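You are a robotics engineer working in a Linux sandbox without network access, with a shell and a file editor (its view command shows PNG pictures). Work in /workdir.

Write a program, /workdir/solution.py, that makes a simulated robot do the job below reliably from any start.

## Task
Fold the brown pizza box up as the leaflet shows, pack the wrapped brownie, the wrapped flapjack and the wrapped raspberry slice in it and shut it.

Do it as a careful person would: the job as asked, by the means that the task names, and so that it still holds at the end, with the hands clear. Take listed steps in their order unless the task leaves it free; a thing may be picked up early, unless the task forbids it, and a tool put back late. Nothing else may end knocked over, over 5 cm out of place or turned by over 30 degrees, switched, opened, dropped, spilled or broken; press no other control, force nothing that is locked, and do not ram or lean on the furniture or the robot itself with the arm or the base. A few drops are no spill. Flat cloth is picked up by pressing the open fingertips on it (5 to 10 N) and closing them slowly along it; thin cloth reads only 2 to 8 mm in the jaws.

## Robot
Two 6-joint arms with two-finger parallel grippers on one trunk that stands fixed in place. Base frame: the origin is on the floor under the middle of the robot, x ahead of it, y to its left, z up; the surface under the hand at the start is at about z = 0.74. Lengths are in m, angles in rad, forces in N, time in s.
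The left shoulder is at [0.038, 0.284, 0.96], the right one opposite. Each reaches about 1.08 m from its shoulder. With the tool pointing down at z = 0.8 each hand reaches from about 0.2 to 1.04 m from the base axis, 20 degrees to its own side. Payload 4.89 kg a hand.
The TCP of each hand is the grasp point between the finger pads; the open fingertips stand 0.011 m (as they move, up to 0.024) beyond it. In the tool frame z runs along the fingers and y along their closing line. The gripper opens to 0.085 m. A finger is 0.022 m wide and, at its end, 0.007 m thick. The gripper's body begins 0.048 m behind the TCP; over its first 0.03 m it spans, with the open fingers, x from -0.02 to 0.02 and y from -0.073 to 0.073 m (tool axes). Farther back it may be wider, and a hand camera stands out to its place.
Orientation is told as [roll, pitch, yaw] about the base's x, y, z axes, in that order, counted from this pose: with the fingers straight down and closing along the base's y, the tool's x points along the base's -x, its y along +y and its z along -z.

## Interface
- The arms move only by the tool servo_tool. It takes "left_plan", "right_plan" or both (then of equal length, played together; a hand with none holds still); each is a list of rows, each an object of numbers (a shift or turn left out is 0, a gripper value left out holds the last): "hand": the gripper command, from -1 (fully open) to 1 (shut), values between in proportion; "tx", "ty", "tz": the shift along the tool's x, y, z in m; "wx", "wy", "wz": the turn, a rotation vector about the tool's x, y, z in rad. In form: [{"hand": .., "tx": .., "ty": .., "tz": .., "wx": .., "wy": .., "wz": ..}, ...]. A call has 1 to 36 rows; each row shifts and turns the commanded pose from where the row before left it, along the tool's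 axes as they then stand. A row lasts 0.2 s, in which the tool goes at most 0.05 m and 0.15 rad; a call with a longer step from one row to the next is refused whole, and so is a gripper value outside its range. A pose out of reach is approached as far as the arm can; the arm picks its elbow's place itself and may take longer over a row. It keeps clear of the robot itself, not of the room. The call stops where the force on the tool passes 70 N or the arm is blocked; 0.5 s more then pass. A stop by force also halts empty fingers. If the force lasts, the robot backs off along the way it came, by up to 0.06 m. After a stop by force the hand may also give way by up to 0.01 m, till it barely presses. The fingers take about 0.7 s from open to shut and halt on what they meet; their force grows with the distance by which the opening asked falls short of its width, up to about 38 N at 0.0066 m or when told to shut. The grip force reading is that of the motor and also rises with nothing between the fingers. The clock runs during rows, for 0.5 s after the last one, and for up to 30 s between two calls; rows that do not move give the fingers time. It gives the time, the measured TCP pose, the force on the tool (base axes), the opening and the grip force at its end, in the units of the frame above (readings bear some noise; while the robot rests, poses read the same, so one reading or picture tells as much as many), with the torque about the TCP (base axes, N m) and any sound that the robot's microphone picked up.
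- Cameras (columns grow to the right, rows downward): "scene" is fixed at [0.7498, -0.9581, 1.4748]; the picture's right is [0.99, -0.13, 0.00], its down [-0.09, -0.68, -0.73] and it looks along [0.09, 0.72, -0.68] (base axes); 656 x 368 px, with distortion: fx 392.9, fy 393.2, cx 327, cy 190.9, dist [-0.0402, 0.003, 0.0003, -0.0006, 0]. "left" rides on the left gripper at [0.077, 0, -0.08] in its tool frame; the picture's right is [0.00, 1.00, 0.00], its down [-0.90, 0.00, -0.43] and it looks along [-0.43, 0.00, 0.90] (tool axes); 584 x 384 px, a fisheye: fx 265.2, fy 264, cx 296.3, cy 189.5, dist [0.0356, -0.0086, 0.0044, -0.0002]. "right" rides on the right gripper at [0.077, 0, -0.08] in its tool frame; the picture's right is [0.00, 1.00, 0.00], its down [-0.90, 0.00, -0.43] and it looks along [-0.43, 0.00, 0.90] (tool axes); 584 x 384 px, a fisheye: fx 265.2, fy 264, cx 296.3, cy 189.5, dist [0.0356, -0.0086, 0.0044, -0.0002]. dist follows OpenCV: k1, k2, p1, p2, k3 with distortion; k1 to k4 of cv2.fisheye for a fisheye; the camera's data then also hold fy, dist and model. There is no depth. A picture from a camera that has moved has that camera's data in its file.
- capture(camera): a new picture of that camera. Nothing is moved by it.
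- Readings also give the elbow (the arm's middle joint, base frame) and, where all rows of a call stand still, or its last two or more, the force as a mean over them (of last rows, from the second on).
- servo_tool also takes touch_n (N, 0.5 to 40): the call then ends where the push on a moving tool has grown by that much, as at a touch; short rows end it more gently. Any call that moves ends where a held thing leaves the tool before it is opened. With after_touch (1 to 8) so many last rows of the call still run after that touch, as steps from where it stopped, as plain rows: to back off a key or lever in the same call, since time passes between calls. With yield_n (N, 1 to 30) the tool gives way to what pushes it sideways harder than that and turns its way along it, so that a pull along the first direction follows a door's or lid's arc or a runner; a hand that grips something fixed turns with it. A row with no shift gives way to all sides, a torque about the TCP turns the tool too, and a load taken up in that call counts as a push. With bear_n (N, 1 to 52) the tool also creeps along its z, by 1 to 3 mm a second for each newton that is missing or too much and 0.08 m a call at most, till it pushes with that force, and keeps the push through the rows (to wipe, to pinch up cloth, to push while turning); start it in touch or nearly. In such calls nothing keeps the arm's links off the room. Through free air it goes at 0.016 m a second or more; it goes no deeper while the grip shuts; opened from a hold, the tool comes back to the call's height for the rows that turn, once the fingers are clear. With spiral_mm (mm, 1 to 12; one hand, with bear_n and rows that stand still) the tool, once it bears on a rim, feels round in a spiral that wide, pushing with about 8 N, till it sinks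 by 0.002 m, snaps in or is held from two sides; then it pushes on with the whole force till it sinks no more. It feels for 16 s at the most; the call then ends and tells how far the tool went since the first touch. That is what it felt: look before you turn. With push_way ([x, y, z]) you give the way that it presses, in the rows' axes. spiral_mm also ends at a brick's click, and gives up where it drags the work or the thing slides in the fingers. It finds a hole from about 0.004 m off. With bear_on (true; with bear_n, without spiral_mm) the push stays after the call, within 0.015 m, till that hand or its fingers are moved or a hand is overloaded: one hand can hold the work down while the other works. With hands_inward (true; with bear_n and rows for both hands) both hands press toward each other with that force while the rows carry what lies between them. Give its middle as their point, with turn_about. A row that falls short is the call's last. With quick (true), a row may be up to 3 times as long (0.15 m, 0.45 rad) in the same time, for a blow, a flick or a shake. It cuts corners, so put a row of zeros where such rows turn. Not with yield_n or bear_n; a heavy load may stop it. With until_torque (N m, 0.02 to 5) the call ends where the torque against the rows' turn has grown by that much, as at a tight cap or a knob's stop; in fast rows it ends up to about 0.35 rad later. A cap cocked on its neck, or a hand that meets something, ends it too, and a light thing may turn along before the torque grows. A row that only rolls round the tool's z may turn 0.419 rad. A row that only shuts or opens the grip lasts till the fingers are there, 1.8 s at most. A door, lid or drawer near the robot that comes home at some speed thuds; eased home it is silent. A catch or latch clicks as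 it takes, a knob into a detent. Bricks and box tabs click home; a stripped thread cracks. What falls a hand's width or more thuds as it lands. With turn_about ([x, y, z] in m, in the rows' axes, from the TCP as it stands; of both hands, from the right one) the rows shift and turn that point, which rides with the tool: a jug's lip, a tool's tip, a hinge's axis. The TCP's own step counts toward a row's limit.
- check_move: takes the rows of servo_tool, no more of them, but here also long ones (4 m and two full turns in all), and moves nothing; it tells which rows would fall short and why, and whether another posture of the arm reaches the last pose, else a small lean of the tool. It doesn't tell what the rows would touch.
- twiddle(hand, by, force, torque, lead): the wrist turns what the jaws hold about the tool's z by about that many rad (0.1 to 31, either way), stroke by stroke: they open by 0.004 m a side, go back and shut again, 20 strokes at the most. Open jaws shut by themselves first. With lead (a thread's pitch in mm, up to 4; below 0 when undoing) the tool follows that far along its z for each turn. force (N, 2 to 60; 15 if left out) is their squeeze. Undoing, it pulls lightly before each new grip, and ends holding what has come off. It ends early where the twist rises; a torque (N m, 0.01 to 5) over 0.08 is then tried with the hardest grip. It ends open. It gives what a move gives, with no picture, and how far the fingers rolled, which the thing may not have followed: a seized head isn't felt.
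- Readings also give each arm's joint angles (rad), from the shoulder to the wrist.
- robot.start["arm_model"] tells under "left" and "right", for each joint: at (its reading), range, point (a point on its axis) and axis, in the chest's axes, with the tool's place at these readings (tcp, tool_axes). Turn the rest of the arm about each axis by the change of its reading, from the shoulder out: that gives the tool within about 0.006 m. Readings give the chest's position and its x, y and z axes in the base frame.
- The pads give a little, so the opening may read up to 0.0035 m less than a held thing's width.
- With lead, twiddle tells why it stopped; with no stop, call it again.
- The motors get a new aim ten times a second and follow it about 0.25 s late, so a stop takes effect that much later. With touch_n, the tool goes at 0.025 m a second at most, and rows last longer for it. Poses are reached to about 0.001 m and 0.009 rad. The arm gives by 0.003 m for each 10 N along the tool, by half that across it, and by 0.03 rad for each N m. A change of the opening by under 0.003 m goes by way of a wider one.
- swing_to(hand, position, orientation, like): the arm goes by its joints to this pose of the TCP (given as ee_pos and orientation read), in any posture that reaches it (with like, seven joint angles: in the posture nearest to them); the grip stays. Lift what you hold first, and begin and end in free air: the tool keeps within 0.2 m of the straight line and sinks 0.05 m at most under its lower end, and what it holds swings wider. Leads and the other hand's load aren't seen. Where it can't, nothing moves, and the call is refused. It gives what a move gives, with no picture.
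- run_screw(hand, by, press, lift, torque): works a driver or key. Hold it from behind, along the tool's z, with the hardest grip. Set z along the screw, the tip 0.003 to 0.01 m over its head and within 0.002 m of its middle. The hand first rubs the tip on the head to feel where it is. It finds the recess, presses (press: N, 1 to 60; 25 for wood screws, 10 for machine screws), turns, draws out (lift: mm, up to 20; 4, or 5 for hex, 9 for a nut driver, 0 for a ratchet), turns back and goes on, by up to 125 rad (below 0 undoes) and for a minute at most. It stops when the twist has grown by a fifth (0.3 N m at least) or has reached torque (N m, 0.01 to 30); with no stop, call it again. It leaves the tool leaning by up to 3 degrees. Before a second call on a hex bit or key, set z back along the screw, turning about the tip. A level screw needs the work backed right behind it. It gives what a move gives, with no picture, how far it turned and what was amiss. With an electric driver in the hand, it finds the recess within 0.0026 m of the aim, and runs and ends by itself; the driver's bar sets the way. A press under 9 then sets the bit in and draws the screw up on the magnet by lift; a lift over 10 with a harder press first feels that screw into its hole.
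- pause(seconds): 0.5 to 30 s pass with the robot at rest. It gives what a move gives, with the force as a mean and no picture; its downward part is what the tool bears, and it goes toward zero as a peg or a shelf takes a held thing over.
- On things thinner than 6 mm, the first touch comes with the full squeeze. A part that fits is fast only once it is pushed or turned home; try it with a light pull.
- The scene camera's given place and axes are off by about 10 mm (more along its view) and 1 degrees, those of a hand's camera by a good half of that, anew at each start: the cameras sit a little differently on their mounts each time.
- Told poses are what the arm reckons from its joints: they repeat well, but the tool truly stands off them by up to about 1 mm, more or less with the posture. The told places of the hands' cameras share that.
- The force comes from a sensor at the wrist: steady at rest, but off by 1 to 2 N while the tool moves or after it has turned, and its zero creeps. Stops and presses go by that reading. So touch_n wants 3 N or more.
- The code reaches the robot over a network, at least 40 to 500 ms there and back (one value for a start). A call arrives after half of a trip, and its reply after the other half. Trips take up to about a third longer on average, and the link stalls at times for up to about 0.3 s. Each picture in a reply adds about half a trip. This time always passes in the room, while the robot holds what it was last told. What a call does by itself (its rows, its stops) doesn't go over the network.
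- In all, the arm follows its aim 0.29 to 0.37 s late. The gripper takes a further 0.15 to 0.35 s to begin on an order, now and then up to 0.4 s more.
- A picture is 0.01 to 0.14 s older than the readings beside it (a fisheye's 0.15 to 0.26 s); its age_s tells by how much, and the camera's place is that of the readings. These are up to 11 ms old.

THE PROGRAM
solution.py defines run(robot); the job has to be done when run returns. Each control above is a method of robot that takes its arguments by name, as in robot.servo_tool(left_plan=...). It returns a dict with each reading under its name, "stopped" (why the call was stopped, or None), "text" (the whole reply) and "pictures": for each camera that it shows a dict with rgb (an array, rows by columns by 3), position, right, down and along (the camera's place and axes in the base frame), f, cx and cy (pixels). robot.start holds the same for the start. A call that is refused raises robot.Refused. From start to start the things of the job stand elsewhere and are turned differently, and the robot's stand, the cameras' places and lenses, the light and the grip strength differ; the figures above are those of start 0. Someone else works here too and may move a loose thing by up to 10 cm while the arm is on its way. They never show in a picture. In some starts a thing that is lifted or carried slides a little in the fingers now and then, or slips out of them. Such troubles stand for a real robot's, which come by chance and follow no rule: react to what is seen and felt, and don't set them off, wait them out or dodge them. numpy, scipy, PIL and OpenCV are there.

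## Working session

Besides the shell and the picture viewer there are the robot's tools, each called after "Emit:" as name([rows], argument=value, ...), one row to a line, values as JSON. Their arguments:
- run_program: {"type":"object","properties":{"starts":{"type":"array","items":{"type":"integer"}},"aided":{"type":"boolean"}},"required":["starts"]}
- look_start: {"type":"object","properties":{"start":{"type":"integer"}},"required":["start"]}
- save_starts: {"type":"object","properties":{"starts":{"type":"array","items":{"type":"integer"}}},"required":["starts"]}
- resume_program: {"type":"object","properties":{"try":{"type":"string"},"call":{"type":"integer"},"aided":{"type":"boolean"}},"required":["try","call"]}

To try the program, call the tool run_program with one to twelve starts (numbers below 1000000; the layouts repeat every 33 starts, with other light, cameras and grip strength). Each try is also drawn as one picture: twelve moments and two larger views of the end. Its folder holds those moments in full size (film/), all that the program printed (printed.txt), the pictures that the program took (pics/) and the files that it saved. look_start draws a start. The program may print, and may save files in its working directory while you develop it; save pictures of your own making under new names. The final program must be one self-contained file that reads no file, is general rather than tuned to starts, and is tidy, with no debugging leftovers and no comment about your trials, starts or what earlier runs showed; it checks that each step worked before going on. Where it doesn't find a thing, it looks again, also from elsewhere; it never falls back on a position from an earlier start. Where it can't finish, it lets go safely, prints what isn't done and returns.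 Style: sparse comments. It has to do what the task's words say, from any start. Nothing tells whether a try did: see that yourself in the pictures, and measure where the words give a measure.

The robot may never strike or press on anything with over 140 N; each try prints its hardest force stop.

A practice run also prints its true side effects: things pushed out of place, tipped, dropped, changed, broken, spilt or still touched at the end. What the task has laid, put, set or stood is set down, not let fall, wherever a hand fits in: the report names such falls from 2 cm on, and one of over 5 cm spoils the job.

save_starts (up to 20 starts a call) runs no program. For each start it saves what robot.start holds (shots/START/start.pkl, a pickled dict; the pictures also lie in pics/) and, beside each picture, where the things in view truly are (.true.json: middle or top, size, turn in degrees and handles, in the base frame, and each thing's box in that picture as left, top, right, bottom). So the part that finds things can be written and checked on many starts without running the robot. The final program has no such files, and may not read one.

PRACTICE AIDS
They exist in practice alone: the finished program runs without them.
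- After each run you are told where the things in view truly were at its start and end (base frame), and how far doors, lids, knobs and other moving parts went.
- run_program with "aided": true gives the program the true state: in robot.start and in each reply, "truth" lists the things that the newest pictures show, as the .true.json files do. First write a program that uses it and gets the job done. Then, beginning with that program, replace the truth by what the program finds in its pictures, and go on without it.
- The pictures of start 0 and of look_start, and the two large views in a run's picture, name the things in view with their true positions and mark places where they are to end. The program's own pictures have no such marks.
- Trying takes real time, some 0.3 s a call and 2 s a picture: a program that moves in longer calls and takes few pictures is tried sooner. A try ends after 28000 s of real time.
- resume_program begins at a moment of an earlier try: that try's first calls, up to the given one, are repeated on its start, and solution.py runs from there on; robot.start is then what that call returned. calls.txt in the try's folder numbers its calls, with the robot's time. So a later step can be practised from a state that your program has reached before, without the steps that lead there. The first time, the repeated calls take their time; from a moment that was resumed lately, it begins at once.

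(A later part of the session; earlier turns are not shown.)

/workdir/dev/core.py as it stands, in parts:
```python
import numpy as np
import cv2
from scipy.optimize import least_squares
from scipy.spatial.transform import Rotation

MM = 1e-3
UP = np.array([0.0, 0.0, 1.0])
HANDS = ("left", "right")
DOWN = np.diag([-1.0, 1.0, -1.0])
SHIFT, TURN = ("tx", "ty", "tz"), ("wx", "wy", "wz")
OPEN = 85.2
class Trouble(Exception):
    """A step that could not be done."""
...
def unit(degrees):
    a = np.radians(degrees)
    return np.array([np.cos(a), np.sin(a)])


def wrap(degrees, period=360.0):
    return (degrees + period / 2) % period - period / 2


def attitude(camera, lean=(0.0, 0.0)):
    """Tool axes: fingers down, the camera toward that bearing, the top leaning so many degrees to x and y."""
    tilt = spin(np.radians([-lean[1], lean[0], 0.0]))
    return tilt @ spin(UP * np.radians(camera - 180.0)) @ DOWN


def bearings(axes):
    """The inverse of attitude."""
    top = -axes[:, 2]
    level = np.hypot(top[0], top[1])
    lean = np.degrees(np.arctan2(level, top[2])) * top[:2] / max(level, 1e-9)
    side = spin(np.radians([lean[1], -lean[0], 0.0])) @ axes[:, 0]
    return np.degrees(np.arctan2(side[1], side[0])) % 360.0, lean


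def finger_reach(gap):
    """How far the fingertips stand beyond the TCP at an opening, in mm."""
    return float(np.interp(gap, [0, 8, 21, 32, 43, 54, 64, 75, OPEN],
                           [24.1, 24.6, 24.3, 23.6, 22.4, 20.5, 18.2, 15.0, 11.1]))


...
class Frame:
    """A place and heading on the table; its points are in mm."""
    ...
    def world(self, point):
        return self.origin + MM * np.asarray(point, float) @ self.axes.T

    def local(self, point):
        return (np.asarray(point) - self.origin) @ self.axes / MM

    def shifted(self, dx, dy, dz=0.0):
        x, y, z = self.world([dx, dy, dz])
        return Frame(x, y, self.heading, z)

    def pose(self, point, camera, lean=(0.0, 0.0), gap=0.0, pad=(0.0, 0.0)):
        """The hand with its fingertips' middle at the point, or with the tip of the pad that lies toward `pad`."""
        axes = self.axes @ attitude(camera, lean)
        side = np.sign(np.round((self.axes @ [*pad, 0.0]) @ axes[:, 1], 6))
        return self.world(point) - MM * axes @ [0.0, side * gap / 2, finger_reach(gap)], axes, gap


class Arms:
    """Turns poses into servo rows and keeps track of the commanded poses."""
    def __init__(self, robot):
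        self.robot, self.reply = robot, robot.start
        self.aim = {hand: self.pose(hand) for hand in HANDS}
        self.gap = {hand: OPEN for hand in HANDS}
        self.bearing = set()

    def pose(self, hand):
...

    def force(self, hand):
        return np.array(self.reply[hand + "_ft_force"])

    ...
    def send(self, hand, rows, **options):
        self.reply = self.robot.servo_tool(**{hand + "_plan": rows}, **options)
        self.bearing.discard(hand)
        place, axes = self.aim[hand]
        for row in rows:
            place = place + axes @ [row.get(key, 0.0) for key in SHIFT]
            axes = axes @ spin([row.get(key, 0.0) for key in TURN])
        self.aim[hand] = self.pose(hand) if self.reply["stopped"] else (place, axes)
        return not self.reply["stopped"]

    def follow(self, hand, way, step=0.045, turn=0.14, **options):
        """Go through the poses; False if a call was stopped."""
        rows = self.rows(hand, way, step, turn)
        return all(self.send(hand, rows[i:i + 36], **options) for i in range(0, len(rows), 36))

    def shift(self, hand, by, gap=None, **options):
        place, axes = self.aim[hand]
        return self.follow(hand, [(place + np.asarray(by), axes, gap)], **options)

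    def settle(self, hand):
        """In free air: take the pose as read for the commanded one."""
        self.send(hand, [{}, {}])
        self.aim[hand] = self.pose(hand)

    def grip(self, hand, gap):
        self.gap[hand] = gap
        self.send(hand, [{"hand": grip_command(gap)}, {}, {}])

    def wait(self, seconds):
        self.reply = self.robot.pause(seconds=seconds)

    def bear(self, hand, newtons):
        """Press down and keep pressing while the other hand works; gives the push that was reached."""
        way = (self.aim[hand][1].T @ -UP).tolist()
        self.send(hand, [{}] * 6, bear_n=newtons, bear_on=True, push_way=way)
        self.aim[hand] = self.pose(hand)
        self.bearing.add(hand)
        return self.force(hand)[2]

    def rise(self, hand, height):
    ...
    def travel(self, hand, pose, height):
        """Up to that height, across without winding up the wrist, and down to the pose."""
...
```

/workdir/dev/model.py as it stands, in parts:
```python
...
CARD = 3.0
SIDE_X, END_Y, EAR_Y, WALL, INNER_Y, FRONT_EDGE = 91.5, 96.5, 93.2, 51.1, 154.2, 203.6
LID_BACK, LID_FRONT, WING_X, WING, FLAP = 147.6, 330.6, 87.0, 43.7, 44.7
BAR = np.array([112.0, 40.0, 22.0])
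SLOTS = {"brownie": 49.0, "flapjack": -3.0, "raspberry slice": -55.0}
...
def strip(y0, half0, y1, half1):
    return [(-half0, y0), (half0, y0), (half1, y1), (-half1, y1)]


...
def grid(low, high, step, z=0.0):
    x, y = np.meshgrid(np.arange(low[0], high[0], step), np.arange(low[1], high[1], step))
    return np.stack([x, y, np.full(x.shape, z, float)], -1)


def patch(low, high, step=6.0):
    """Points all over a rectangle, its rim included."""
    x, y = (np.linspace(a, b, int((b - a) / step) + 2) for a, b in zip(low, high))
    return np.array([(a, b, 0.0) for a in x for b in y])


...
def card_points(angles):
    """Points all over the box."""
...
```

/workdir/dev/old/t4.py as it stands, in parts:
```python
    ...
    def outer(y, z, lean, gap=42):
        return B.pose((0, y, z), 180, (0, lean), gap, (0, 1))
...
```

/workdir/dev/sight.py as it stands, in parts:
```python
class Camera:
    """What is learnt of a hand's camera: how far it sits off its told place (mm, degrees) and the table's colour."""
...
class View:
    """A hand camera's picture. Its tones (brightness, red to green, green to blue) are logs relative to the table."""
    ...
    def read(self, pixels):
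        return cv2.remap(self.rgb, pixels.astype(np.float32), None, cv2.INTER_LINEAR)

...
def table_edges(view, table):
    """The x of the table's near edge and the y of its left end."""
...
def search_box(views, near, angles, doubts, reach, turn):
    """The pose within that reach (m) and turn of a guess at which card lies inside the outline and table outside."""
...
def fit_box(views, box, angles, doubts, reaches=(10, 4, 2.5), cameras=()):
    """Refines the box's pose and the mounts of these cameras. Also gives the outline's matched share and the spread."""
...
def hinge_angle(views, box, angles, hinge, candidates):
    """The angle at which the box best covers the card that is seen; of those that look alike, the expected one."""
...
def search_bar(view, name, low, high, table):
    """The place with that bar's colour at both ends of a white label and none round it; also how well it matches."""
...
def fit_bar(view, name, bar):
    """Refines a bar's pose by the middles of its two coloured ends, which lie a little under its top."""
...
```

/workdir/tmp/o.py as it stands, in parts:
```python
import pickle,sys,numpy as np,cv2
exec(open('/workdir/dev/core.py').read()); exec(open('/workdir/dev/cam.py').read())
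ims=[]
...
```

```bash
cd /workdir; python3 - <<'E'
s=open('dev/core.py').read()
s=s.replace('''import numpy as np
import cv2
from scipy.optimize import least_squares
''','''"""Folds the pizza box, packs the three bars in it and shuts it."""
import cv2
import numpy as np
from scipy.optimize import least_squares
from scipy.spatial import cKDTree
''')
s=s.replace('''HANDS = ("left", "right")
''','''HANDS = ("left", "right")
OUTWARD = {"left": 1, "right": -1}
''')
s=s.replace('''def wrap(''','''def direction(vector):
    return float(np.degrees(np.arctan2(vector[1], vector[0])))


def wrap(''')
s=s.replace("return np.degrees(np.arctan2(side[1], side[0])) % 360.0, lean","return direction(side) % 360.0, lean")
s=s.replace('''    def shifted(self, dx, dy, dz=0.0):
        x, y, z = self.world([dx, dy, dz])
        return Frame(x, y, self.heading, z)
''','''    def shifted(self, dx, dy, dz=0.0):
        x, y, z = self.world([dx, dy, dz])
        return Frame(x, y, self.heading, z)

    def toward(self, other, share):
        x, y, z = self.origin + share * (other.origin - self.origin)
        return Frame(x, y, self.heading + share * (other.heading - self.heading), z)

    def apart(self, other):
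        return np.linalg.norm((other.origin - self.origin)[:2]) / MM
''')
s=s.replace('''        self.bearing = set()
''','''        self.bearing, self.clicks = set(), 0
''')
s=s.replace('''    def force(self, hand):''','''    def tip(self, hand):
        place, axes = self.pose(hand)
        return place + MM * finger_reach(self.width(hand)) * axes[:, 2]

    def take(self, reply):
        self.reply = reply
        self.clicks += sum(line.count("click") for line in reply["text"].splitlines() if line.startswith("heard"))

    def force(self, hand):''')
s=s.replace('''self.reply = self.robot.servo_tool(**{hand + "_plan": rows}, **options)''','''self.take(self.robot.servo_tool(**{hand + "_plan": rows}, **options))''')
s=s.replace("self.reply = self.robot.pause(seconds=seconds)","self.take(self.robot.pause(seconds=seconds))")
s=s.replace('''    def bear(self, hand, newtons):
        """Press down and keep pressing while the other hand works; gives the push that was reached."""
        way = (self.aim[hand][1].T @ -UP).tolist()
        self.send(hand, [{}] * 6, bear_n=newtons, bear_on=True, push_way=way)
        self.aim[hand] = self.pose(hand)
        self.bearing.add(hand)
        return self.force(hand)[2]
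''','''    def lower(self, hand, pose, newtons=8, step=0.005):
        """Gently down to the pose; gives by how many mm a touch stopped the hand short of it."""
        self.follow(hand, [pose], step=step, touch_n=newtons)
        return (self.pose(hand)[0][2] - pose[0][2]) / MM

    def bear(self, hand, newtons, way=None, **options):
        """Press down, and keep pressing along the way, or with none while the other hand works."""
        down = (self.aim[hand][1].T @ -UP).tolist()
        if way:
            self.follow(hand, way, bear_n=newtons, push_way=down, **options)
        else:
            self.send(hand, [{}] * 6, bear_n=newtons, bear_on=True, push_way=down)
        self.aim[hand] = self.pose(hand)
        self.bearing.add(hand)
''')
open('dev/core.py','w').write(s)
E
cat > dev/scene.py <<'E'


# Where a hand overlooks the table from: x, y, height, and its lean.
OVERVIEWS = {"left": [(0.70, 0.18, 0.29, (-8, 0)), (0.88, 0.10, 0.26, (-22, 7)), (0.72, -0.02, 0.25, (-5, 15))],
             "right": [(0.70, -0.28, 0.29, (-4, 0)), (0.82, -0.25, 0.26, (-15, -5)), (0.66, -0.42, 0.29, (0, -10))]}


class Scene:
    """Keeps track of the table, the box and the bars through the hands' cameras."""

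    def __init__(self, robot):
        self.robot, self.arms = robot, Arms(robot)
        self.cameras = {hand: Camera() for hand in HANDS}
        self.table, self.near, self.end = 0.74, None, None
        self.box, self.angles, self.doubts = None, {}, {}
        self.bars, self.packed, self.held = {}, [], None

    def air(self, mm=130):
        return self.table + mm * MM

    def expect(self, hinge, angle, doubt):
        self.angles[hinge], self.doubts[hinge] = angle, doubt

    def look(self, *hands):
        self.arms.wait(0.5)
        return [View(self.robot.capture(camera=hand)["pictures"][hand], self.cameras[hand], self.table) for hand in hands]

    def go(self, hand, x, y, height, camera=180, lean=(0, 0)):
        pose = np.array([x, y, self.table + height]), attitude(camera, lean), OPEN
        self.arms.travel(hand, pose, self.air(170))

    def park(self, hand):
        self.go(hand, 0.62, 0.40 * OUTWARD[hand], 0.26)

    def overlook(self, hand, index=0):
        x, y, height, lean = OVERVIEWS[hand][index]
        self.go(hand, x, y, height, 180, lean)
        return self.look(hand)[0]

    def watch(self, hand, y=None):
        """Stand by over that hand's end of the tray, with the box in sight."""
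        side = OUTWARD[hand]
        pose = self.box.pose((0, 165 * side if y is None else y, 190), 180 - 90 * side, gap=OPEN)
        self.arms.travel(hand, pose, self.air(150))

    def match(self, views, guess, reach=0.0, turn=45):
        if reach:
            guess = search_box(views, guess, self.angles, self.doubts, reach, turn)
        box, share, spread = fit_box(views, guess, self.angles, self.doubts)
        return box if share > 0.45 and spread < 1.5 else None

    def check(self, *hands, slack=12):
        """Brings the box's pose up to date from where the hands are; it must not have moved by more than the slack."""
        views, was = self.look(*hands), self.box
        box = self.match(views, was) or self.match(views, was, 0.13)
        if box is None:
            raise Trouble("the box is not in sight")
        self.box = box
        if was.apart(box) + 2 * abs(wrap(box.heading - was.heading)) > slack:
            raise Trouble("the box has moved")
        return views

    def measure(self, views, hinge, low, high):
        """Takes a hinge's angle from the pictures."""
        self.angles[hinge] = hinge_angle(views, self.box, self.angles, hinge, np.arange(low, high + 1, 3))
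        return self.angles[hinge]

    def spot(self, view, names, near=None):
        """Notes the bars that the view shows, on all the table or near a place; gives their names."""
        low, high = (near[:2] - 0.12, near[:2] + 0.12) if near is not None else ((self.near, -0.3), (1.15, self.end))
        seen = set()
        for name in names:
            score, bar = search_bar(view, name, low, high, self.table)
            if score > 0.5:
                self.bars[name] = fit_bar(view, name, bar)
                seen.add(name)
        return seen

    def find_bars(self, names):
        missing = set(names)
        for hand, index in (("left", 0), ("left", 1), ("right", 0), ("left", 2), ("right", 1)):
            if hand == "right":
                self.park("left")
            elif index == 2:
                self.park("right")
            missing -= self.spot(self.overlook(hand, index), missing)
            if not missing:
                return
        raise Trouble("not found: the " + " and the ".join(sorted(missing)))

    def find_box(self):
        for index in range(3):
            views = [self.overlook(hand, index) for hand in ("right", "left")]
            for guess, reach in ((self.box, 0.0), (self.box, 0.25)):
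                box = self.match(views, guess, reach)
                if box:
                    self.box = box
                    return views
        raise Trouble("the box was not found")

    def feel_table(self):
        pose = lambda z: self.box.pose((0, -20, z), 180)
        self.arms.travel("right", pose(20), self.air())
        self.arms.lower("right", pose(-12), 5, 0.002)
        height = self.arms.tip("right")[2] - (CARD - 0.6) * MM
        self.arms.rise("right", self.air())
        self.arms.settle("right")
        if abs(height - self.table) > 0.01:
            raise Trouble("the blank is not where it was seen")
        self.table = self.box.origin[2] = height

    def survey(self):
        """Finds the table and the flat blank, and learns from its outline how the cameras sit."""
        cameras, views = list(self.cameras.values()), []
        for index in range(3):
            views += [self.overlook(hand, index) for hand in ("right", "left")]
            guess = search_box(views, Frame(0.8, -0.15, 0, self.table), {}, {}, 0.3, 180)
            self.box, share, _ = fit_box(views, guess, {}, {}, (20, 10, 5), cameras)
            if share > 0.5:
                break
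        else:
            raise Trouble("the blank was not found")
        self.near, self.end = table_edges(views[1], self.table)
        self.feel_table()
        x, y, _ = self.box.world((0, -85, 0))
        self.park("left")
        for camera, height, dy in ((90, 0.16, 0.05), (180, 0.22, 0.0), (270, 0.19, -0.03)):
            self.go("right", x - 0.01, y + dy, height, camera)
            views += self.look("right")
        self.park("right")
        for camera, height, lean in ((180, 0.19, 10), (90, 0.21, 0), (20, 0.16, 10)):
            self.go("left", x - 0.02, max(y + 0.24, -0.06), height, camera, (0, lean))
            views += self.look("left")
        self.box, share, _ = fit_box(views, self.box, {}, {}, (10, 5, 2.5, 2.5), cameras)
        if min(fit_box([view], self.box, {}, {}, (3,))[1] for view in (views[0], views[-2])) < 0.5:
            raise Trouble("the blank has moved")
        self.near, self.end = table_edges(views[1], self.table)
E
cat > dev/handle.py <<'E'


SHOULDER = np.array([0.06, 0.42])
REACH = 0.885
BAR_POINTS = patch(-BAR[:2] / 2, BAR[:2] / 2)
GRIP_HEIGHT = 8.0


def stretch(point):
    """How far out the left arm has to reach."""
    return np.linalg.norm(np.asarray(point)[..., :2] - SHOULDER, axis=-1)


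def clearance(tree, points):
    """The least distance in mm from each set of points to those in the tree."""
    return np.minimum(tree.query(points[..., :2], distance_upper_bound=0.06)[0], 0.06).min(-1) / MM


class Handling:
    """Moves the bars with the left hand and slides the box with the right."""

    def __init__(self, scene):
        self.scene, self.arms = scene, scene.arms
        self.swept = []

    def obstacles(self, name, poses=(), above=-1.0):
        """The other bars, and what is over that height of the box as it stands and at these poses."""
        scene = self.scene
        card = card_points(scene.angles)
        parts = [bar.world(BAR_POINTS) for other, bar in scene.bars.items() if other != name]
        parts += [pose.world(card[card[:, 2] > above]) for pose in [scene.box, *poses]]
        return cKDTree(np.vstack(parts + [np.zeros(3)])[:, :2])

    def inset(self, points):
        """How far in mm each set of points keeps from the table's edges."""
        return np.minimum(points[..., 0] - self.scene.near, self.scene.end - points[..., 1]).min(-1) / MM

    def carry_height(self):
        return 70.0 if self.scene.angles else 38.0

    def best_grasp(self, name):
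        """Where along the bar, and how far open, the fingers have most room; None if they have none."""
        bar, tree, best = self.scene.bars[name], self.obstacles(name, above=6), (1.5, None)
        for along in (0, -14, 14, -28, 28):
            for gap in (64, 56, 50):
                finger = patch((along - 11, gap / 2), (along + 11, gap / 2 + 9), 4)
                room = clearance(tree, bar.world(np.vstack([finger, finger * [1, -1, 1]])))
                score = min(room, (gap - BAR[1]) / 2) - 0.1 * abs(along)
                if score > best[0] and stretch(bar.world((along, 0, 0))) < REACH:
                    best = score, (along, gap)
        return best[1]

    def draw(self, name):
        """Press on a bar and slide it to where it can be gripped."""
        scene, arms = self.scene, self.arms
        bar, tree = scene.bars[name], self.obstacles(name)
        points, best = bar.world(BAR_POINTS), (-np.inf, None)
        for bearing in range(0, 360, 10):
            steps = np.outer(np.arange(0.01, 0.36, 0.01), [*unit(bearing), 0])
            room = np.minimum(clearance(tree, points + steps[:, None]), self.inset(points + steps[:, None]))
            tight = np.cumsum(np.maximum(10 - room, 0))
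            beyond = np.maximum(stretch(bar.origin + steps) - REACH + 0.03, 0) / MM
            score = np.minimum(room, 25) - 0.5 * tight - beyond - 0.06 * np.linalg.norm(steps, axis=1) / MM
            if score.max() > best[0]:
                best = score.max(), steps[score.argmax()]
        spots = bar.world([(-30, 0, BAR[2]), (0, 0, BAR[2]), (30, 0, BAR[2])])
        spot = spots[np.argmin(stretch(spots) if stretch(bar.origin) > 1.0 else [1, 0, 1])]
        lean = np.interp(stretch(spot), [0.87, 0.97, 1.0, 1.03, 1.05], [0, 20, 30, 40, 46])
        inward = direction(SHOULDER - spot[:2]) % 360
        corner = 11 * np.array([*-unit(inward) * unit(lean)[0] * min(lean / 10, 1), unit(lean)[1]])
        pose = lambda z: Frame(*spot[:2], 0, spot[2]).pose(corner + UP * z, inward, lean * unit(inward))
        arms.travel("left", pose(45 if scene.angles else 25), scene.air(110))
        if abs(arms.lower("left", pose(-10), 6) - 10) < 8:
            place, axes = arms.aim["left"]
            arms.bear("left", 10, [(place, axes, None)] * 3 + [(place + best[1], axes, None)], step=0.01)
        arms.rise("left", scene.air(110))
        arms.settle("left")
        scene.go("left", *(bar.origin + best[1])[:2] - [0.03, 0], 0.2, 180, (-12, 0))
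        if not scene.spot(scene.look("left")[0], [name]):
            scene.find_bars([name])

    def pick(self, name):
        scene, arms = self.scene, self.arms
        for _ in range(8):
            bar, grasp = scene.bars[name], self.best_grasp(name)
            if grasp is None:
                self.draw(name)
                continue
            turn = 180 + wrap(bar.heading, 180) - bar.heading
            arms.travel("left", bar.pose((grasp[0], 0, 85), turn, gap=grasp[1]), scene.air(110))
            view = scene.look("left")[0]
            if not scene.spot(view, [name], bar.origin):
                scene.find_bars([name])
                continue
            scene.spot(view, set(scene.bars) - {name, *scene.packed}, bar.origin)
            grasp = self.best_grasp(name)
            if grasp is None or bar.apart(scene.bars[name]) > 20:
                continue
            bar, (along, gap) = scene.bars[name], grasp
            turn = bearings(arms.aim["left"][1])[0] - bar.heading
            turn = 180 * round(turn / 180)
            base = CARD if self.in_tray(bar) else 0.0
            arms.travel("left", bar.pose((along, 0, 62 if scene.angles else 34), turn, gap=gap), scene.air(50))
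            if arms.lower("left", bar.pose((along, 0, base + GRIP_HEIGHT), turn, gap=gap)) < 4:
                arms.grip("left", 33)
                if arms.width("left") < 35:
                    arms.grip("left", 15)
                if 18 < arms.width("left") < 46:
                    scene.held = name, along * round(np.cos(np.radians(turn - 180))), arms.width("left")
                    return
                arms.grip("left", gap)
            arms.rise("left", scene.air(110))
            arms.settle("left")
        raise Trouble(f"the {name} could not be picked up")

    def in_tray(self, bar):
        return bool(np.all(np.abs(self.scene.box.local(bar.origin)[:2]) < SIDE_X))

    def hand_over(self, place, height):
        """The hand's pose that has the held bar's bottom so high over that place."""
        _, along, width = self.scene.held
        return *place.pose((along, 0, GRIP_HEIGHT + height), 180, gap=width)[:2], None

    def carry(self, place):
        name, _, width = self.scene.held
        pose = self.hand_over(place, self.carry_height())
        self.arms.travel("left", pose, pose[0][2])
        if self.arms.width("left") < width - 3:
            self.scene.held = None
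            raise Trouble(f"the {name} slipped out of the fingers")

    def set_down(self, place, gap):
        """Lower the held bar till it stands, and let go."""
        scene, arms = self.scene, self.arms
        name, _, width = scene.held
        short = arms.lower("left", self.hand_over(place, -4), 6) - 4
        if arms.width("left") < width - 3:
            scene.held = None
            raise Trouble(f"the {name} slipped out of the fingers")
        if short > 16:
            arms.rise("left", self.hand_over(place, self.carry_height())[0][2])
            raise Trouble(f"something is in the way of the {name}")
        arms.grip("left", gap)
        scene.held, scene.bars[name] = None, place
        arms.rise("left", scene.air(110))
        arms.settle("left")

    def put_aside(self):
        """Set the held bar down on a free spot of the table."""
        scene, name = self.scene, self.scene.held[0]
        tree, best = self.obstacles(name, self.swept), (-np.inf, None)
        spots = grid((scene.near + 0.03, 0.0), (0.96, scene.end - 0.02), 0.01, scene.table).reshape(-1, 3)
        spots = spots[stretch(spots) < REACH - 0.02]
        way = np.linalg.norm((spots - self.arms.pose("left")[0])[:, :2], axis=1) / MM
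        for heading in (0, -45, 45, -90):
            points = spots[:, None] + Frame(0, 0, heading, 0).world(patch(-BAR[:2] / 2, BAR[:2] / 2, 12))
            room = np.minimum(np.minimum(clearance(tree, points) - 10, self.inset(points)), 25)
            score = room - 0.01 * way + 0.02 * (spots[:, 1] - spots[:, 0]) / MM
            if score.max() > best[0]:
                best = score.max(), Frame(*spots[score.argmax(), :2], heading, scene.table)
        self.carry(best[1])
        self.set_down(best[1], 56)

    def legs(self, goal):
        """The box's poses on its way there; a big turn swings the lid over the robot's side, where there is room."""
        box = self.scene.box
        goal = Frame(*goal.origin[:2], box.heading + 270 - (box.heading - 90) % 360, goal.origin[2])
        if abs(goal.heading - box.heading) < 60:
            return [box, goal]
        pivot = Frame(self.scene.near + 0.12, min(box.origin[1], -0.22), box.heading, goal.origin[2])
        pivot = pivot if pivot.apart(box) > 25 else box
        return [box, *([] if pivot is box else [pivot]), Frame(*pivot.origin[:2], goal.heading, goal.origin[2]), goal]

    def clear(self, legs):
        """Move the bars out of the way of the box and of the fingers round it."""
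        scene, card = self.scene, card_points(self.scene.angles)
        self.swept = [a.toward(b, u) for a, b in zip(legs, legs[1:])
                      for u in np.linspace(0, 1, 2 + int(a.apart(b) / 25 + abs(a.heading - b.heading) / 8))]
        trees = [cKDTree(pose.world(card)[:, :2]) for pose in self.swept]
        for name in sorted(set(scene.bars) - set(scene.packed), key=lambda name: stretch(scene.bars[name].origin)):
            room = [clearance(tree, scene.bars[name].world(BAR_POINTS)) for tree in trees]
            if room[-1] < 22 or min(room) < min(10, room[0] - 1):
                self.pick(name)
                self.put_aside()

    def slide(self, goal):
        """Press on the box with both fingertips and take it to that pose."""
        scene, arms = self.scene, self.arms
        start, spot = scene.box, (0, -235 if scene.packed else -30)
        middle, way = (start.heading + goal.heading) / 2, (goal.origin - start.origin)[:2] / MM

        def cost(camera):
            bearing = wrap(camera + middle - 200)
            return abs(way @ unit(bearing + 290)) + 0.1 * abs(bearing) + 1000 * (abs(bearing) + abs(middle - goal.heading) > 130)

        camera = min(range(0, 360, 90 if scene.angles else 15), key=cost)
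        arms.travel("right", start.pose((*spot, 70), camera, gap=OPEN), scene.air(110))
        scene.check("right", "left", slack=20)
        start = Frame(*scene.box.origin[:2], start.heading + wrap(scene.box.heading - start.heading), scene.table)
        if arms.lower("right", start.pose((*spot, 0), camera, gap=OPEN)) > CARD + 6:
            raise Trouble("something is in the way on the box")
        path = [start.toward(goal, u).pose((*spot, 1), camera, gap=OPEN) for u in [0, 0, 0, *np.linspace(0, 1, 9), 1]]
        arms.bear("right", 20, path, step=0.01, turn=0.06)
        arms.rise("right", scene.air(110))
        scene.box = Frame(*goal.origin[:2], wrap(goal.heading), scene.table)

    def arrange(self, y):
        """Bring the box square before the robot, at that y, with room round it."""
        scene = self.scene
        goal = Frame(max(0.735, scene.near + 0.095), y, 0, scene.table)
        for _ in range(7):
            placed = scene.box.apart(goal) < 14 and abs(scene.box.heading) < 4
            legs = [scene.box] * 2 if placed else self.legs(goal)
            self.clear(legs)
            if placed:
                return
            scene.overlook("left")
            self.slide(legs[1])
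            scene.find_box()
        raise Trouble("the box could not be moved into place")

    def pack(self, name):
        scene = self.scene
        scene.watch("right", -200)
        self.pick(name)
        slot = lambda: scene.box.shifted(0, SLOTS[name], CARD)
        self.carry(slot())
        scene.check("left", "right", slack=30)
        self.carry(slot())
        self.set_down(slot(), 47)
        self.arms.travel("left", scene.box.pose((0, SLOTS[name], 130), 180, gap=OPEN), scene.air(110))
        if not scene.spot(scene.look("left")[0], [name], scene.box.origin):
            raise Trouble(f"the {name} is not seen in the tray")
        x, y, _ = np.abs(slot().local(scene.bars[name].world(BAR_POINTS))).max(0) - BAR / 2
        if x > 22 or y > 9:
            raise Trouble(f"the {name} lies askew")
        scene.packed.append(name)
E
cat > dev/fold.py <<'E'


class Folding:
    """The leaflet's folds. Card springs back by some two fifths, so each fold is bent well past its angle."""

    def __init__(self, scene):
        self.scene, self.arms = scene, scene.arms

    def pose(self, *args):
        return self.scene.box.pose(*args)

    def hold(self, hand, x, y, lean=20, z=CARD, newtons=45):
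        """Press the card down with both fingertips, leaning away from the other hand."""
        side, low = OUTWARD[hand], z + 11 * unit(lean)[1]
        pose = lambda up: self.pose((x, y, low + up), 180 - 90 * side, (0, side * lean), OPEN)
        self.arms.travel(hand, pose(max(65 - z, 20)), self.scene.air())
        self.scene.check(*HANDS)
        self.arms.follow(hand, [pose(max(65 - z, 20))])
        if self.arms.lower(hand, pose(0)) > 6:
            raise Trouble("something is in the way on the box")
        self.arms.bear(hand, newtons)

    def pry(self, hand, hinge, out, length, camera):
        """Raise a flat panel by the friction of one pad on its edge. Gives the hinge's place as felt."""
        arms, hinge, out = self.arms, np.array(hinge, float), np.array(out, float)

        def pad(along, z):
            return self.pose((*(hinge + along * out), z), camera, 4.5 * out, OPEN, out)

        def pushed():
            return (arms.force(hand) - zero) @ self.scene.box.axes[:, :2] @ out

        arms.travel(hand, pad(length + 7, 70), self.scene.air(95))
        self.scene.check(*HANDS)
        if arms.lower(hand, pad(length + 7, 3)) > 3:
            raise Trouble("something is in the way beside the box")
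        zero, at = arms.force(hand), length - 5.0
        arms.follow(hand, [pad(length + 5, -1.8), pad(at, -1.8)], step=0.006)
        for _ in range(5):
            if pushed() > 13.5:
                break
            at -= np.clip((16 - pushed()) / 2.0, 1.0, 5.0)
            arms.follow(hand, [pad(at, -1.8)])
        felt = (arms.pose(hand)[0] - pad(length, 0)[0]) @ self.scene.box.axes[:, :2] @ out / MM
        felt = felt if pushed() > 8 and abs(felt) < 8 else -1.0
        arms.follow(hand, [pad(felt + u, v) for u, v in ((at - felt) * unit(a) * [1, 0.92] for a in np.linspace(5, 52, 10))])
        return hinge + (felt + 0.5) * out

    def bend(self, hinge, out, length, camera, top, seconds, lean=4):
        """Pry a panel up with the right hand, push it over to that angle, keep it there and let it come back."""
        out = np.array(out, float)
        hinge = self.pry("right", hinge, out, length, camera)

        def pad(angle):
            along, normal = unit(angle), unit(angle - 90)
            u, v = 1.5 * normal + (length * along - [1.5, 10] if angle <= 86 else (length - 10) * along - [1, 0])
            return self.pose((*(hinge + u * out), max(v + 1.5, 1.5)), camera, np.interp(angle, [90, 130], [4, lean]) * out, OPEN, out)

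        self.arms.follow("right", [pad(a) for a in np.linspace(58, top, int((top - 58) / 6) + 1)])
        self.arms.wait(seconds)
        self.arms.follow("right", [pad(a) for a in np.linspace(top, 0.5 * top, 9)])
        self.arms.rise("right", self.scene.air())

    def confirm(self, hand, y, hinge, rest, least, doubt=6):
        """Look whether a panel now stands."""
        scene = self.scene
        scene.expect(hinge, rest, 90)
        scene.watch(hand, y)
        angle = scene.measure(scene.check(hand, slack=20), hinge, -21 if "ear" in hinge else 0, 120)
        scene.doubts[hinge] = doubt
        if angle < least:
            raise Trouble(f"the {hinge if isinstance(hinge, str) else hinge[0]} stands at only {angle:.0f} degrees")

    def side(self, sx):
        self.scene.watch("right")
        self.hold("left", 40 if sx < 0 else -10, 50)
        self.bend((sx * SIDE_X, -25), (sx, 0), WALL, 270, 150, 12)
        for sy in (-1, 1):
            self.scene.expect(("ear", sx, sy), -6, 10)
        self.confirm("right", -130, ("side", sx), 84, 70)

    def ear(self, sx, sy):
        scene, arms = self.scene, self.arms
        hand, other = HANDS[::sy]

        def stylus(angle, off=0.0, z=10.0):
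            along, normal = unit(90 + angle), unit(angle)
            x, y = [SIDE_X, EAR_Y] + 38 * along + (1.5 + off + [11, 7] @ np.abs(normal)) * normal
            return self.pose((sx * x, sy * y, z), 180, normal * [-8 if sx < 0 else 2, 24 * sy])

        if other not in arms.bearing:
            scene.watch(hand)
            self.hold(other, 0, -48 * sy)
        arms.travel(hand, stylus(0, 20, 65), scene.air(95))
        if arms.lower(hand, stylus(0, 20), 6) > 3:
            raise Trouble("something is in the way beside the ear")
        arms.follow(hand, [stylus(a) for a in np.linspace(0, 158, 20)])
        arms.wait(6)
        arms.follow(hand, [stylus(a) for a in np.linspace(158, 72, 9)])
        arms.rise(hand, scene.air(95))
        self.confirm(hand, None, ("ear", sx, sy), 76, 55, 12)

    def nudge_side(self, sx):
        pose = lambda x: self.pose((sx * (x + 11), 60, 38), 180, (0, 22))
        self.arms.travel("left", pose(SIDE_X + 24), self.scene.air(95))
        self.arms.follow("left", [pose(SIDE_X - 1.5)] * 3 + [pose(SIDE_X + 14)], step=0.008)
        self.arms.rise("left", self.scene.air(95))

    def front(self):
        """Curl the front wall and the inner wall up together."""
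        scene, arms = self.scene, self.arms
        if "right" not in arms.bearing:
            scene.watch("left")
            self.hold("right", 0, -48)
        for sx in (1, -1):
            self.nudge_side(sx)
        self.pry("left", (0, 151), (0, 1), FRONT_EDGE - 151, 180)
        way = [(172, 34), (160, 29), (153, 27)] + [[END_Y, 1.5] + 57 * unit(a) + 27 * unit(a + 90) for a in np.linspace(0, 78, 20)]
        pad = lambda y, z: self.pose((0, y - 1.5, z), 180, (0, 4), OPEN, (0, 1))
        arms.follow("left", [pad(*point) for point in way], step=0.005)
        arms.wait(2)
        arms.follow("left", [pad(110, 85), pad(150, 105)])
        scene.expect("top", 4, 5)
        scene.expect("inner", 52, 20)
        self.confirm("left", 200, "front", 40, 20, 15)

    def roll(self):
        """Roll the inner wall over into the tray, squeeze the two walls together and press the tabs home."""
        scene, arms = self.scene, self.arms
        if "right" not in arms.bearing:
            scene.watch("left", 200)
            self.hold("right", 0, -48)
        pad = lambda y, z, lean=22, gap=48: self.pose((-46, y, z), 180, (-6, lean), gap, (0, -1))
        arms.travel("left", pad(192, 110), scene.air())
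        arms.follow("left", [pad(192, 56)])
        arms.follow("left", [pad(*point) for point in [(153, 60), (126, 66), (102, 70), (80, 72), (58, 69)]], step=0.008)
        arms.clicks = 0
        for y, z, lean in [(55, 57, 22), (58, 47, 22), (63, 38, 20), (69, 30, 16), (76, 24, 10), (82, 20, 4), (88, 16, 0)]:
            arms.follow("left", [pad(y, z, lean, (99.5 - y) / unit(lean)[0])] * 2, step=0.005)
        for _ in range(3):
            arms.gap["left"] = None
            if arms.follow("left", [self.pose((-46, 93.2, 14), 180, (-6, 0), 8.5)] * 4):
                break
        thumb = lambda z: self.pose((64, 88, z), 270, (0, -20))
        arms.rise("right", scene.air(95))
        arms.travel("right", thumb(72), scene.air(110))
        zero = arms.force("right")[2]
        for z in (60, 54, 50, 47, 44, 41, 38, 35, 32):
            arms.follow("right", [thumb(z)], step=0.004)
            if arms.force("right")[2] - zero > (33 if arms.clicks >= 2 else 45):
                break
        arms.follow("right", [thumb(60), thumb(90)])
        arms.grip("left", 40)
        arms.rise("left", scene.air())
        arms.settle("left")
        if arms.clicks < 2:
            scene.expect("inner", 70, 30)
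            scene.expect("top", 20, 30)
            scene.expect("front", 60, 30)
            raise Trouble("the tabs did not click into their slots")
        for hinge, angle in (("front", 90), ("top", 82), ("inner", 98), (("side", -1), 89), (("side", 1), 89),
                             (("ear", -1, 1), 90), (("ear", 1, 1), 90)):
            scene.expect(hinge, angle, 1.5)
        scene.watch("right")
        scene.watch("left")
        scene.check(*HANDS, slack=30)

    def wing(self, sx):
        self.scene.watch("right", -380)
        self.hold("left", 22 if sx < 0 else -10, -200, 22)
        self.bend((sx * WING_X, -280), (sx, 0), WING, 270, 160, 10)
        self.confirm("right", -350, ("wing", sx), 90, 80)

    def flap(self):
        """Bent only so far that it springs against the front wall and keeps the lid shut."""
        self.scene.watch("right", -380)
        self.hold("left", 0, -188, 25)
        self.bend((0, -LID_FRONT), (0, -1), FLAP, 180, 108, 5, 18)
        self.confirm("right", -350, "flap", 60, 42, 8)

    def steady(self):
        if "left" not in self.arms.bearing:
            self.scene.watch("right", -330)
            self.hold("left", 0, 93, 35, WALL + 1, 22)

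    def lift(self):
        """Pinch the near wing and swing the lid upright."""
        scene, arms = self.scene, self.arms
        self.steady()

        def pinch(angle, back=0.0, gap=None):
            (y, z), (c, s) = [END_Y - 262, 13.5] + back * unit(125), unit(angle)
            return *self.pose((-WING_X, y * c + z * s - END_Y, 1.5 - y * s + z * c), 270, (0, angle - 35), 3)[:2], gap

        arms.travel("right", pinch(0, 55, 30), scene.air())
        if arms.lower("right", pinch(0), 6) > 4:
            raise Trouble("the fingers did not get round the wing")
        arms.grip("right", 0)
        if not 1 < arms.width("right") < 8:
            raise Trouble("the wing is not between the fingers")
        scene.expect("back", 27, 30)
        arms.follow("right", [pinch(angle) for angle in np.linspace(0, 88, 23)])
        arms.wait(8)
        arms.grip("right", 30)
        arms.follow("right", [pinch(88, 50)])

    @staticmethod
    def on_lid(back, lid, along, off):
        """The y and z of a point so far along the lid and off its outer face, with the two hinges at these angles."""
        (y, z), (c, s) = WALL * unit(back), unit(back + lid)
        return np.array([-END_Y - y - along * c - off * s, 1.5 + z + along * s - off * c])

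    def crease(self):
        """Stroke the lid over from behind, so that its own hinge takes the bend."""
        scene, arms = self.scene, self.arms
        self.steady()

        def tips(back, lid, along, lean):
            off = 1.5 + 11 * abs(unit(back + lid + lean)[1])
            return self.pose((0, *self.on_lid(back, lid, along, off)), 270, (0, -lean))

        arms.travel("right", self.pose((0, -360, 65), 270, (0, -40)), scene.air(220))
        arms.follow("right", [self.pose((0, -295, 65), 270, (0, -40))])
        arms.follow("right", [tips(*point) for point in [
            (35, 0, 165, 40), (50, 2, 165, 38), (65, 5, 160, 35), (80, 10, 140, 35), (90, 18, 100, 35),
            (92, 30, 70, 35), (92, 45, 70, 32), (91, 62, 75, 28)]], step=0.015)
        arms.wait(5)
        arms.follow("right", [tips(*point) for point in [(91, 45, 72, 32), (85, 30, 70, 35), (60, 15, 70, 35)]], step=0.015)
        scene.expect("back", 48, 15)
        scene.expect("lid", 35, 20)

    def shut(self):
        """The right hand spans the lid and the back wall and lowers the lid; the left tucks the flap in."""
        scene, arms = self.scene, self.arms
        self.steady()

        def finger(back, lid, along):
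            return self.pose((0, *self.on_lid(back, lid, along, 3) - 3.5 * unit(35)), 180, (0, -35), OPEN, (0, 1))

        def clamp(*rises, **options):
            for rise in rises:
                y = 85 * unit(rise + 11)[0] - 2
                z = 1.5 + WALL + 1.5 / unit(rise)[0] + y * np.tan(np.radians(rise))
                arms.follow("right", [self.pose((0, y - END_Y, z), 180, (0, -rise - 11), OPEN, (0, 1))], **options)

        def tuck(y, z):
            return self.pose((0, y + 10.8, z - 2.3), 90, (0, 12), OPEN)

        arms.travel("right", finger(45, 15, 75), scene.air(100))
        for point in [(65, 22, 70), (80, 27, 70), (92, 33, 68), (92, 45, 70), (91, 57, 73)]:
            arms.follow("right", [finger(*point)], step=0.012)
        clamp(25, step=0.008)
        arms.shift("left", scene.box.axes @ [0, 0.008, 0.02])
        arms.shift("left", scene.box.axes @ [0, 0.04, 0.02])
        arms.settle("left")
        arms.travel("left", tuck(130, 78), scene.table)
        clamp(20, step=0.008)
        for point in [(108, 78), (100, 70), (91, 64), (82.5, 61)]:
            arms.follow("left", [tuck(*point)], step=0.005)
        clamp(16, 12, 9, step=0.003, turn=0.03)
        arms.follow("left", [tuck(100, 62), tuck(130, 90)])
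        clamp(4, 1, -1, step=0.003, turn=0.03)
        arms.wait(10)
        arms.shift("right", scene.box.axes @ [0, -0.005, 0.004])
        arms.rise("right", scene.air(200))
        for hinge in ("back", "lid", "flap", ("wing", -1), ("wing", 1), ("ear", -1, -1), ("ear", 1, -1)):
            scene.expect(hinge, 90, 2)
        arms.travel("left", self.pose((0, 180, 120), 90, (0, 45), OPEN), scene.air())
        arms.wait(3)
        views = scene.check("left", slack=30)
        if scene.measure(views, "lid", 30, 96) < 86:
            raise Trouble("the lid did not stay shut")
E
cat > dev/main.py <<'E'


class Job:
    TRAY_Y, LID_Y = -0.075, 0.0

    def __init__(self, robot):
        self.scene = scene = Scene(robot)
        self.arms, self.handling = scene.arms, Handling(scene)
        folding, ends = Folding(scene), (-1, 1)
        self.steps = [
            ("find the blank", None, scene.survey),
            ("find the bars", None, scene.find_bars, list(SLOTS)),
            *[("fold the sides up", self.TRAY_Y, folding.side, sx) for sx in ends],
            *[("turn the ears in", self.TRAY_Y, folding.ear, sx, sy) for sy in ends for sx in ends],
            ("fold the front wall up", self.TRAY_Y, folding.front),
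            ("lock the inner wall", self.TRAY_Y, folding.roll),
            *[("fold the wings up", self.LID_Y, folding.wing, sx) for sx in ends],
            ("fold the flap up", self.LID_Y, folding.flap),
            *[("pack the " + name, self.LID_Y, self.handling.pack, name) for name in SLOTS],
            ("raise the lid", self.LID_Y, folding.lift),
            ("bend the lid over", None, folding.crease),
            ("shut the lid", None, folding.shut)]

    def let_go(self):
        """Put down what is held and lift both hands clear."""
        arms, scene = self.arms, self.scene
        if scene.held:
            self.handling.put_aside()
        for hand in HANDS:
            if 1 < arms.width(hand) < 30:
                arms.grip(hand, 36)
            arms.rise(hand, scene.air(200))
            arms.settle(hand)

    def attempt(self, title, place, step, *args):
        scene = self.scene
        for tries in range(5):
            try:
                if tries:
                    self.let_go()
                    if scene.bars:
                        scene.find_box()
                        scene.find_bars(set(SLOTS) - set(scene.packed))
                if place is not None:
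                    self.handling.arrange(place)
                step(*args)
                return True
            except (Trouble, scene.robot.Refused) as trouble:
                print(f"Could not {title} yet: {trouble}.")
        return False

    def work(self, first=0):
        for index in range(first, len(self.steps)):
            if not self.attempt(*self.steps[index]):
                print("Not done:", ", ".join(dict.fromkeys(step[0] for step in self.steps[index:])) + ".")
                break
        else:
            print("The box is folded, packed and shut.")
        try:
            self.let_go()
            for hand in HANDS:
                self.scene.park(hand)
        except (Trouble, self.scene.robot.Refused) as trouble:
            print(f"The hands are not back: {trouble}.")


def run(robot):
    Job(robot).work()
E
cat > dev/aid.py <<'E'

import pickle, time, inspect, traceback, os
np.set_printoptions(precision=1, suppress=True, linewidth=200)
LOG = open('log.txt', 'w')
def log(*a):
    print(*a, file=LOG, flush=True)
SH = {'right side':'RS','left side':'LS','right back ear':'RBE','left back ear':'LBE','right front ear':'RFE','left front ear':'LFE','back wall':'BW','front wall':'FW','wall top':'WT','inner wall':'IW','lid':'LID','lid flap':'FLAP','right lid wing':'RW','left lid wing':'LW'}
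KEY = {('side',-1):'right side',('side',1):'left side',('ear',-1,-1):'right back ear',('ear',1,-1):'left back ear',('ear',-1,1):'right front ear',('ear',1,1):'left front ear','back':'back wall','front':'front wall','lid':'lid','flap':'lid flap',('wing',-1):'right lid wing',('wing',1):'left lid wing','inner':'inner wall','top':'wall top'}
SKIP = {'call','send','follow','<genexpr>','<listcomp>','attempt','work','run','<lambda>','wrapped','<module>','take'}
class Spy:
    def __init__(s, robot):
        s.r = robot; s.start = robot.start; s.Refused = robot.Refused; s.T = {}; s.n = 0; s.said = {}; s.scene = None; s.t = 0
        s.take(robot.start)
    def take(s, r):
        o = []
        for t in r.get('truth', []):
            s.T[t['name']] = t
            if t['name'] == 'brown pizza box': k, v = 'box', '(%d,%d,%d)%d/t%d' % (*[round(c * 1000) for c in t['centre']], wrap(t['yaw'] + 180), t['tilt'])
            elif 'now' in t: k, v = SH[t['name'][16:]], '%d' % round(t['now'])
            elif t['name'].startswith('wrapped'): k, v = t['name'][8:12], '(%d,%d,%d)%d/t%d' % (*[round(c * 1000) for c in t['centre']], t['yaw'], t['tilt'])
            else: continue
            if s.said.get(k, '0') != v: o.append(k + '=' + v)
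            s.said[k] = v
        return ' '.join(o)
    def __getattr__(s, name):
        def call(**k):
            r = getattr(s.r, name)(**k); s.n += 1; s.t = r.get('t', s.t)
            f, st = inspect.currentframe(), []
            while f:
                if f.f_code.co_filename == call.__code__.co_filename and f.f_code.co_name not in SKIP: st.append(f.f_code.co_name)
                f = f.f_back
            o = ['#%d %.0fs' % (s.n, s.t), '.'.join(st[::-1][-3:])]
            if name == 'capture':
                p = r['pictures'][k['camera']]; nm = 'p%03d_%s' % (s.n, k['camera'][0]); sc = s.scene
                cv2.imwrite(nm + '.png', p['rgb'][..., ::-1]); pickle.dump(({a: p[a] for a in p if a != 'rgb'}, dict(s.T), dump(sc)), open(nm + '.pkl', 'wb')); o.append(nm)
            for h in HANDS:
                if h + '_plan' in k:
                    p = np.array(r[h + '_ee_pos']); R = Rotation.from_euler('xyz', r[h + '_orientation']).as_matrix() @ DOWN
                    w = r[h + '_grip_width'] / MM; p = p + R[:, 2] * finger_reach(w) * MM; F = np.array(r[h + '_ft_force'])
                    if s.scene.box is not None: p = s.scene.box.local(p); F = F @ s.scene.box.axes
                    else: p = p / MM
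                    o.append('%s(%.1f,%.1f,%.1f) F(%.0f,%.0f,%.0f) w%.0f' % (h[0].upper(), *p, *F, w))
            tr = s.take(r); o.append(tr)
            extra = [l for l in r['text'].split('\n') if not l.startswith(('t:', 'left_', 'right_', 'chest', 'left joints', 'right joints')) and l.strip()]
            if name != 'capture': o += [l.replace('stopped in row','stop').replace('the commanded pose is now the measured','')[:75] for l in extra]
            if name != 'pause' or tr: log(*[a for a in o if a])
            return r
        return call
def fr(f): return None if f is None else (*f.origin[:2], f.heading, f.origin[2])
def dump(sc):
    return dict(table=sc.table, near=sc.near, end=sc.end, box=fr(sc.box), angles=dict(sc.angles), doubts=dict(sc.doubts), bars={k: fr(v) for k, v in sc.bars.items()}, packed=list(sc.packed), held=sc.held,
                cams={h: (c.mount.copy(), c.white) for h, c in sc.cameras.items()}, bearing=set(sc.arms.bearing), gap=dict(sc.arms.gap), aim=dict(sc.arms.aim))
def load(sc, d):
    for k in ('table', 'near', 'end', 'angles', 'doubts', 'packed', 'held'): setattr(sc, k, d[k])
    sc.box = Frame(*d['box']) if d['box'] else None; sc.bars = {k: Frame(*v) for k, v in d['bars'].items()}
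    for h, (m, w) in d['cams'].items(): sc.cameras[h].mount, sc.cameras[h].white = m, w
    sc.arms.bearing, sc.arms.gap, sc.arms.aim = d['bearing'], d['gap'], d['aim']
def hook(owner, name, after):
    old = owner[name] if isinstance(owner, dict) else getattr(owner, name)
    def wrapped(*a, **k):
        r = old(*a, **k); after(r, *a); return r
    owner.__setitem__(name, wrapped) if isinstance(owner, dict) else setattr(owner, name, wrapped)
def run(robot):
    spy = Spy(robot); job = Job(spy); sc = spy.scene = job.scene; first = base = 0
    if RESUME:
        first, base, d = pickle.load(open('/workdir/runs/%s/step%02d.pkl' % RESUME, 'rb')); load(sc, d); spy.n = base
    def err(b):
        T = spy.T.get('brown pizza box')
        return '' if not T else 'err %s %.1f' % ((b.origin[:2] - T['centre'][:2]) / MM, wrap(b.heading - T['yaw'] - 180))
    hook(globals(), 'fit_box', lambda r, v, *a: log('   fit n%d (%.1f,%.1f)%.1f q%.2f s%.2f' % (len(v), *r[0].origin[:2] * 1000, r[0].heading, r[1], r[2]), err(r[0])))
    hook(globals(), 'hinge_angle', lambda r, v, b, an, h, c: log('   angle', h, r, 'true', spy.T.get('brown pizza box ' + KEY[h], {}).get('now')))
    def bar(r, v, n, b):
        T = spy.T.get('wrapped ' + n)
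        log('   bar', n[:4], r.origin[:2] * 1000, '%.0f' % r.heading, *(('err', (r.origin[:2] - T['centre'][:2]) / MM, '%.1f' % wrap(r.heading - T['yaw'], 180)) if T else ()))
    hook(globals(), 'fit_bar', bar)
    def say(*a, **k):
        if 'file' not in k: log('!!', *a)
        __import__('builtins').print(*a, **k)
    globals()['print'] = say
    old = job.attempt
    def attempt(*step):
        i = job.steps.index(step); log('== step', i, step[0], step[3:], 'call', spy.n, 'real %.0f' % (time.time() - t0))
        pickle.dump((i, spy.n, dump(sc)), open('step%02d.pkl' % i, 'wb'))
        if i >= LAST: return False
        r = old(*step)
        if i == 0: log('   table', sc.table, sc.near, sc.end, [c.mount for c in sc.cameras.values()])
        return r
    job.attempt = attempt; t0 = time.time()
    try: job.work(first)
    except Exception: log(traceback.format_exc()); raise
    log('END', spy.said)
E
cat > mk.sh <<'E'
#!/bin/bash
# mk.sh final | mk.sh dev [LAST] [RUN STEP]
cd /workdir/dev; P="core.py model.py sight.py scene.py handle.py fold.py main.py"
if [ "$1" = final ]; then cat $P > ../solution.py; else
 { cat $P; echo; echo "LAST = ${2:-99}"; if [ -n "$3" ]; then echo "RESUME = ('$3', $4)"; grep "== step $4 " ../runs/$3/log.txt >&2; else echo "RESUME = None"; fi; cat aid.py; } > ../solution.py; fi
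python3 -m py_compile ../solution.py && wc -l ../solution.py
E
chmod +x mk.sh; ./mk.sh dev; python3 -m pyflakes solution.py 2>/dev/null | head
```

```text
1348 ../solution.py
```

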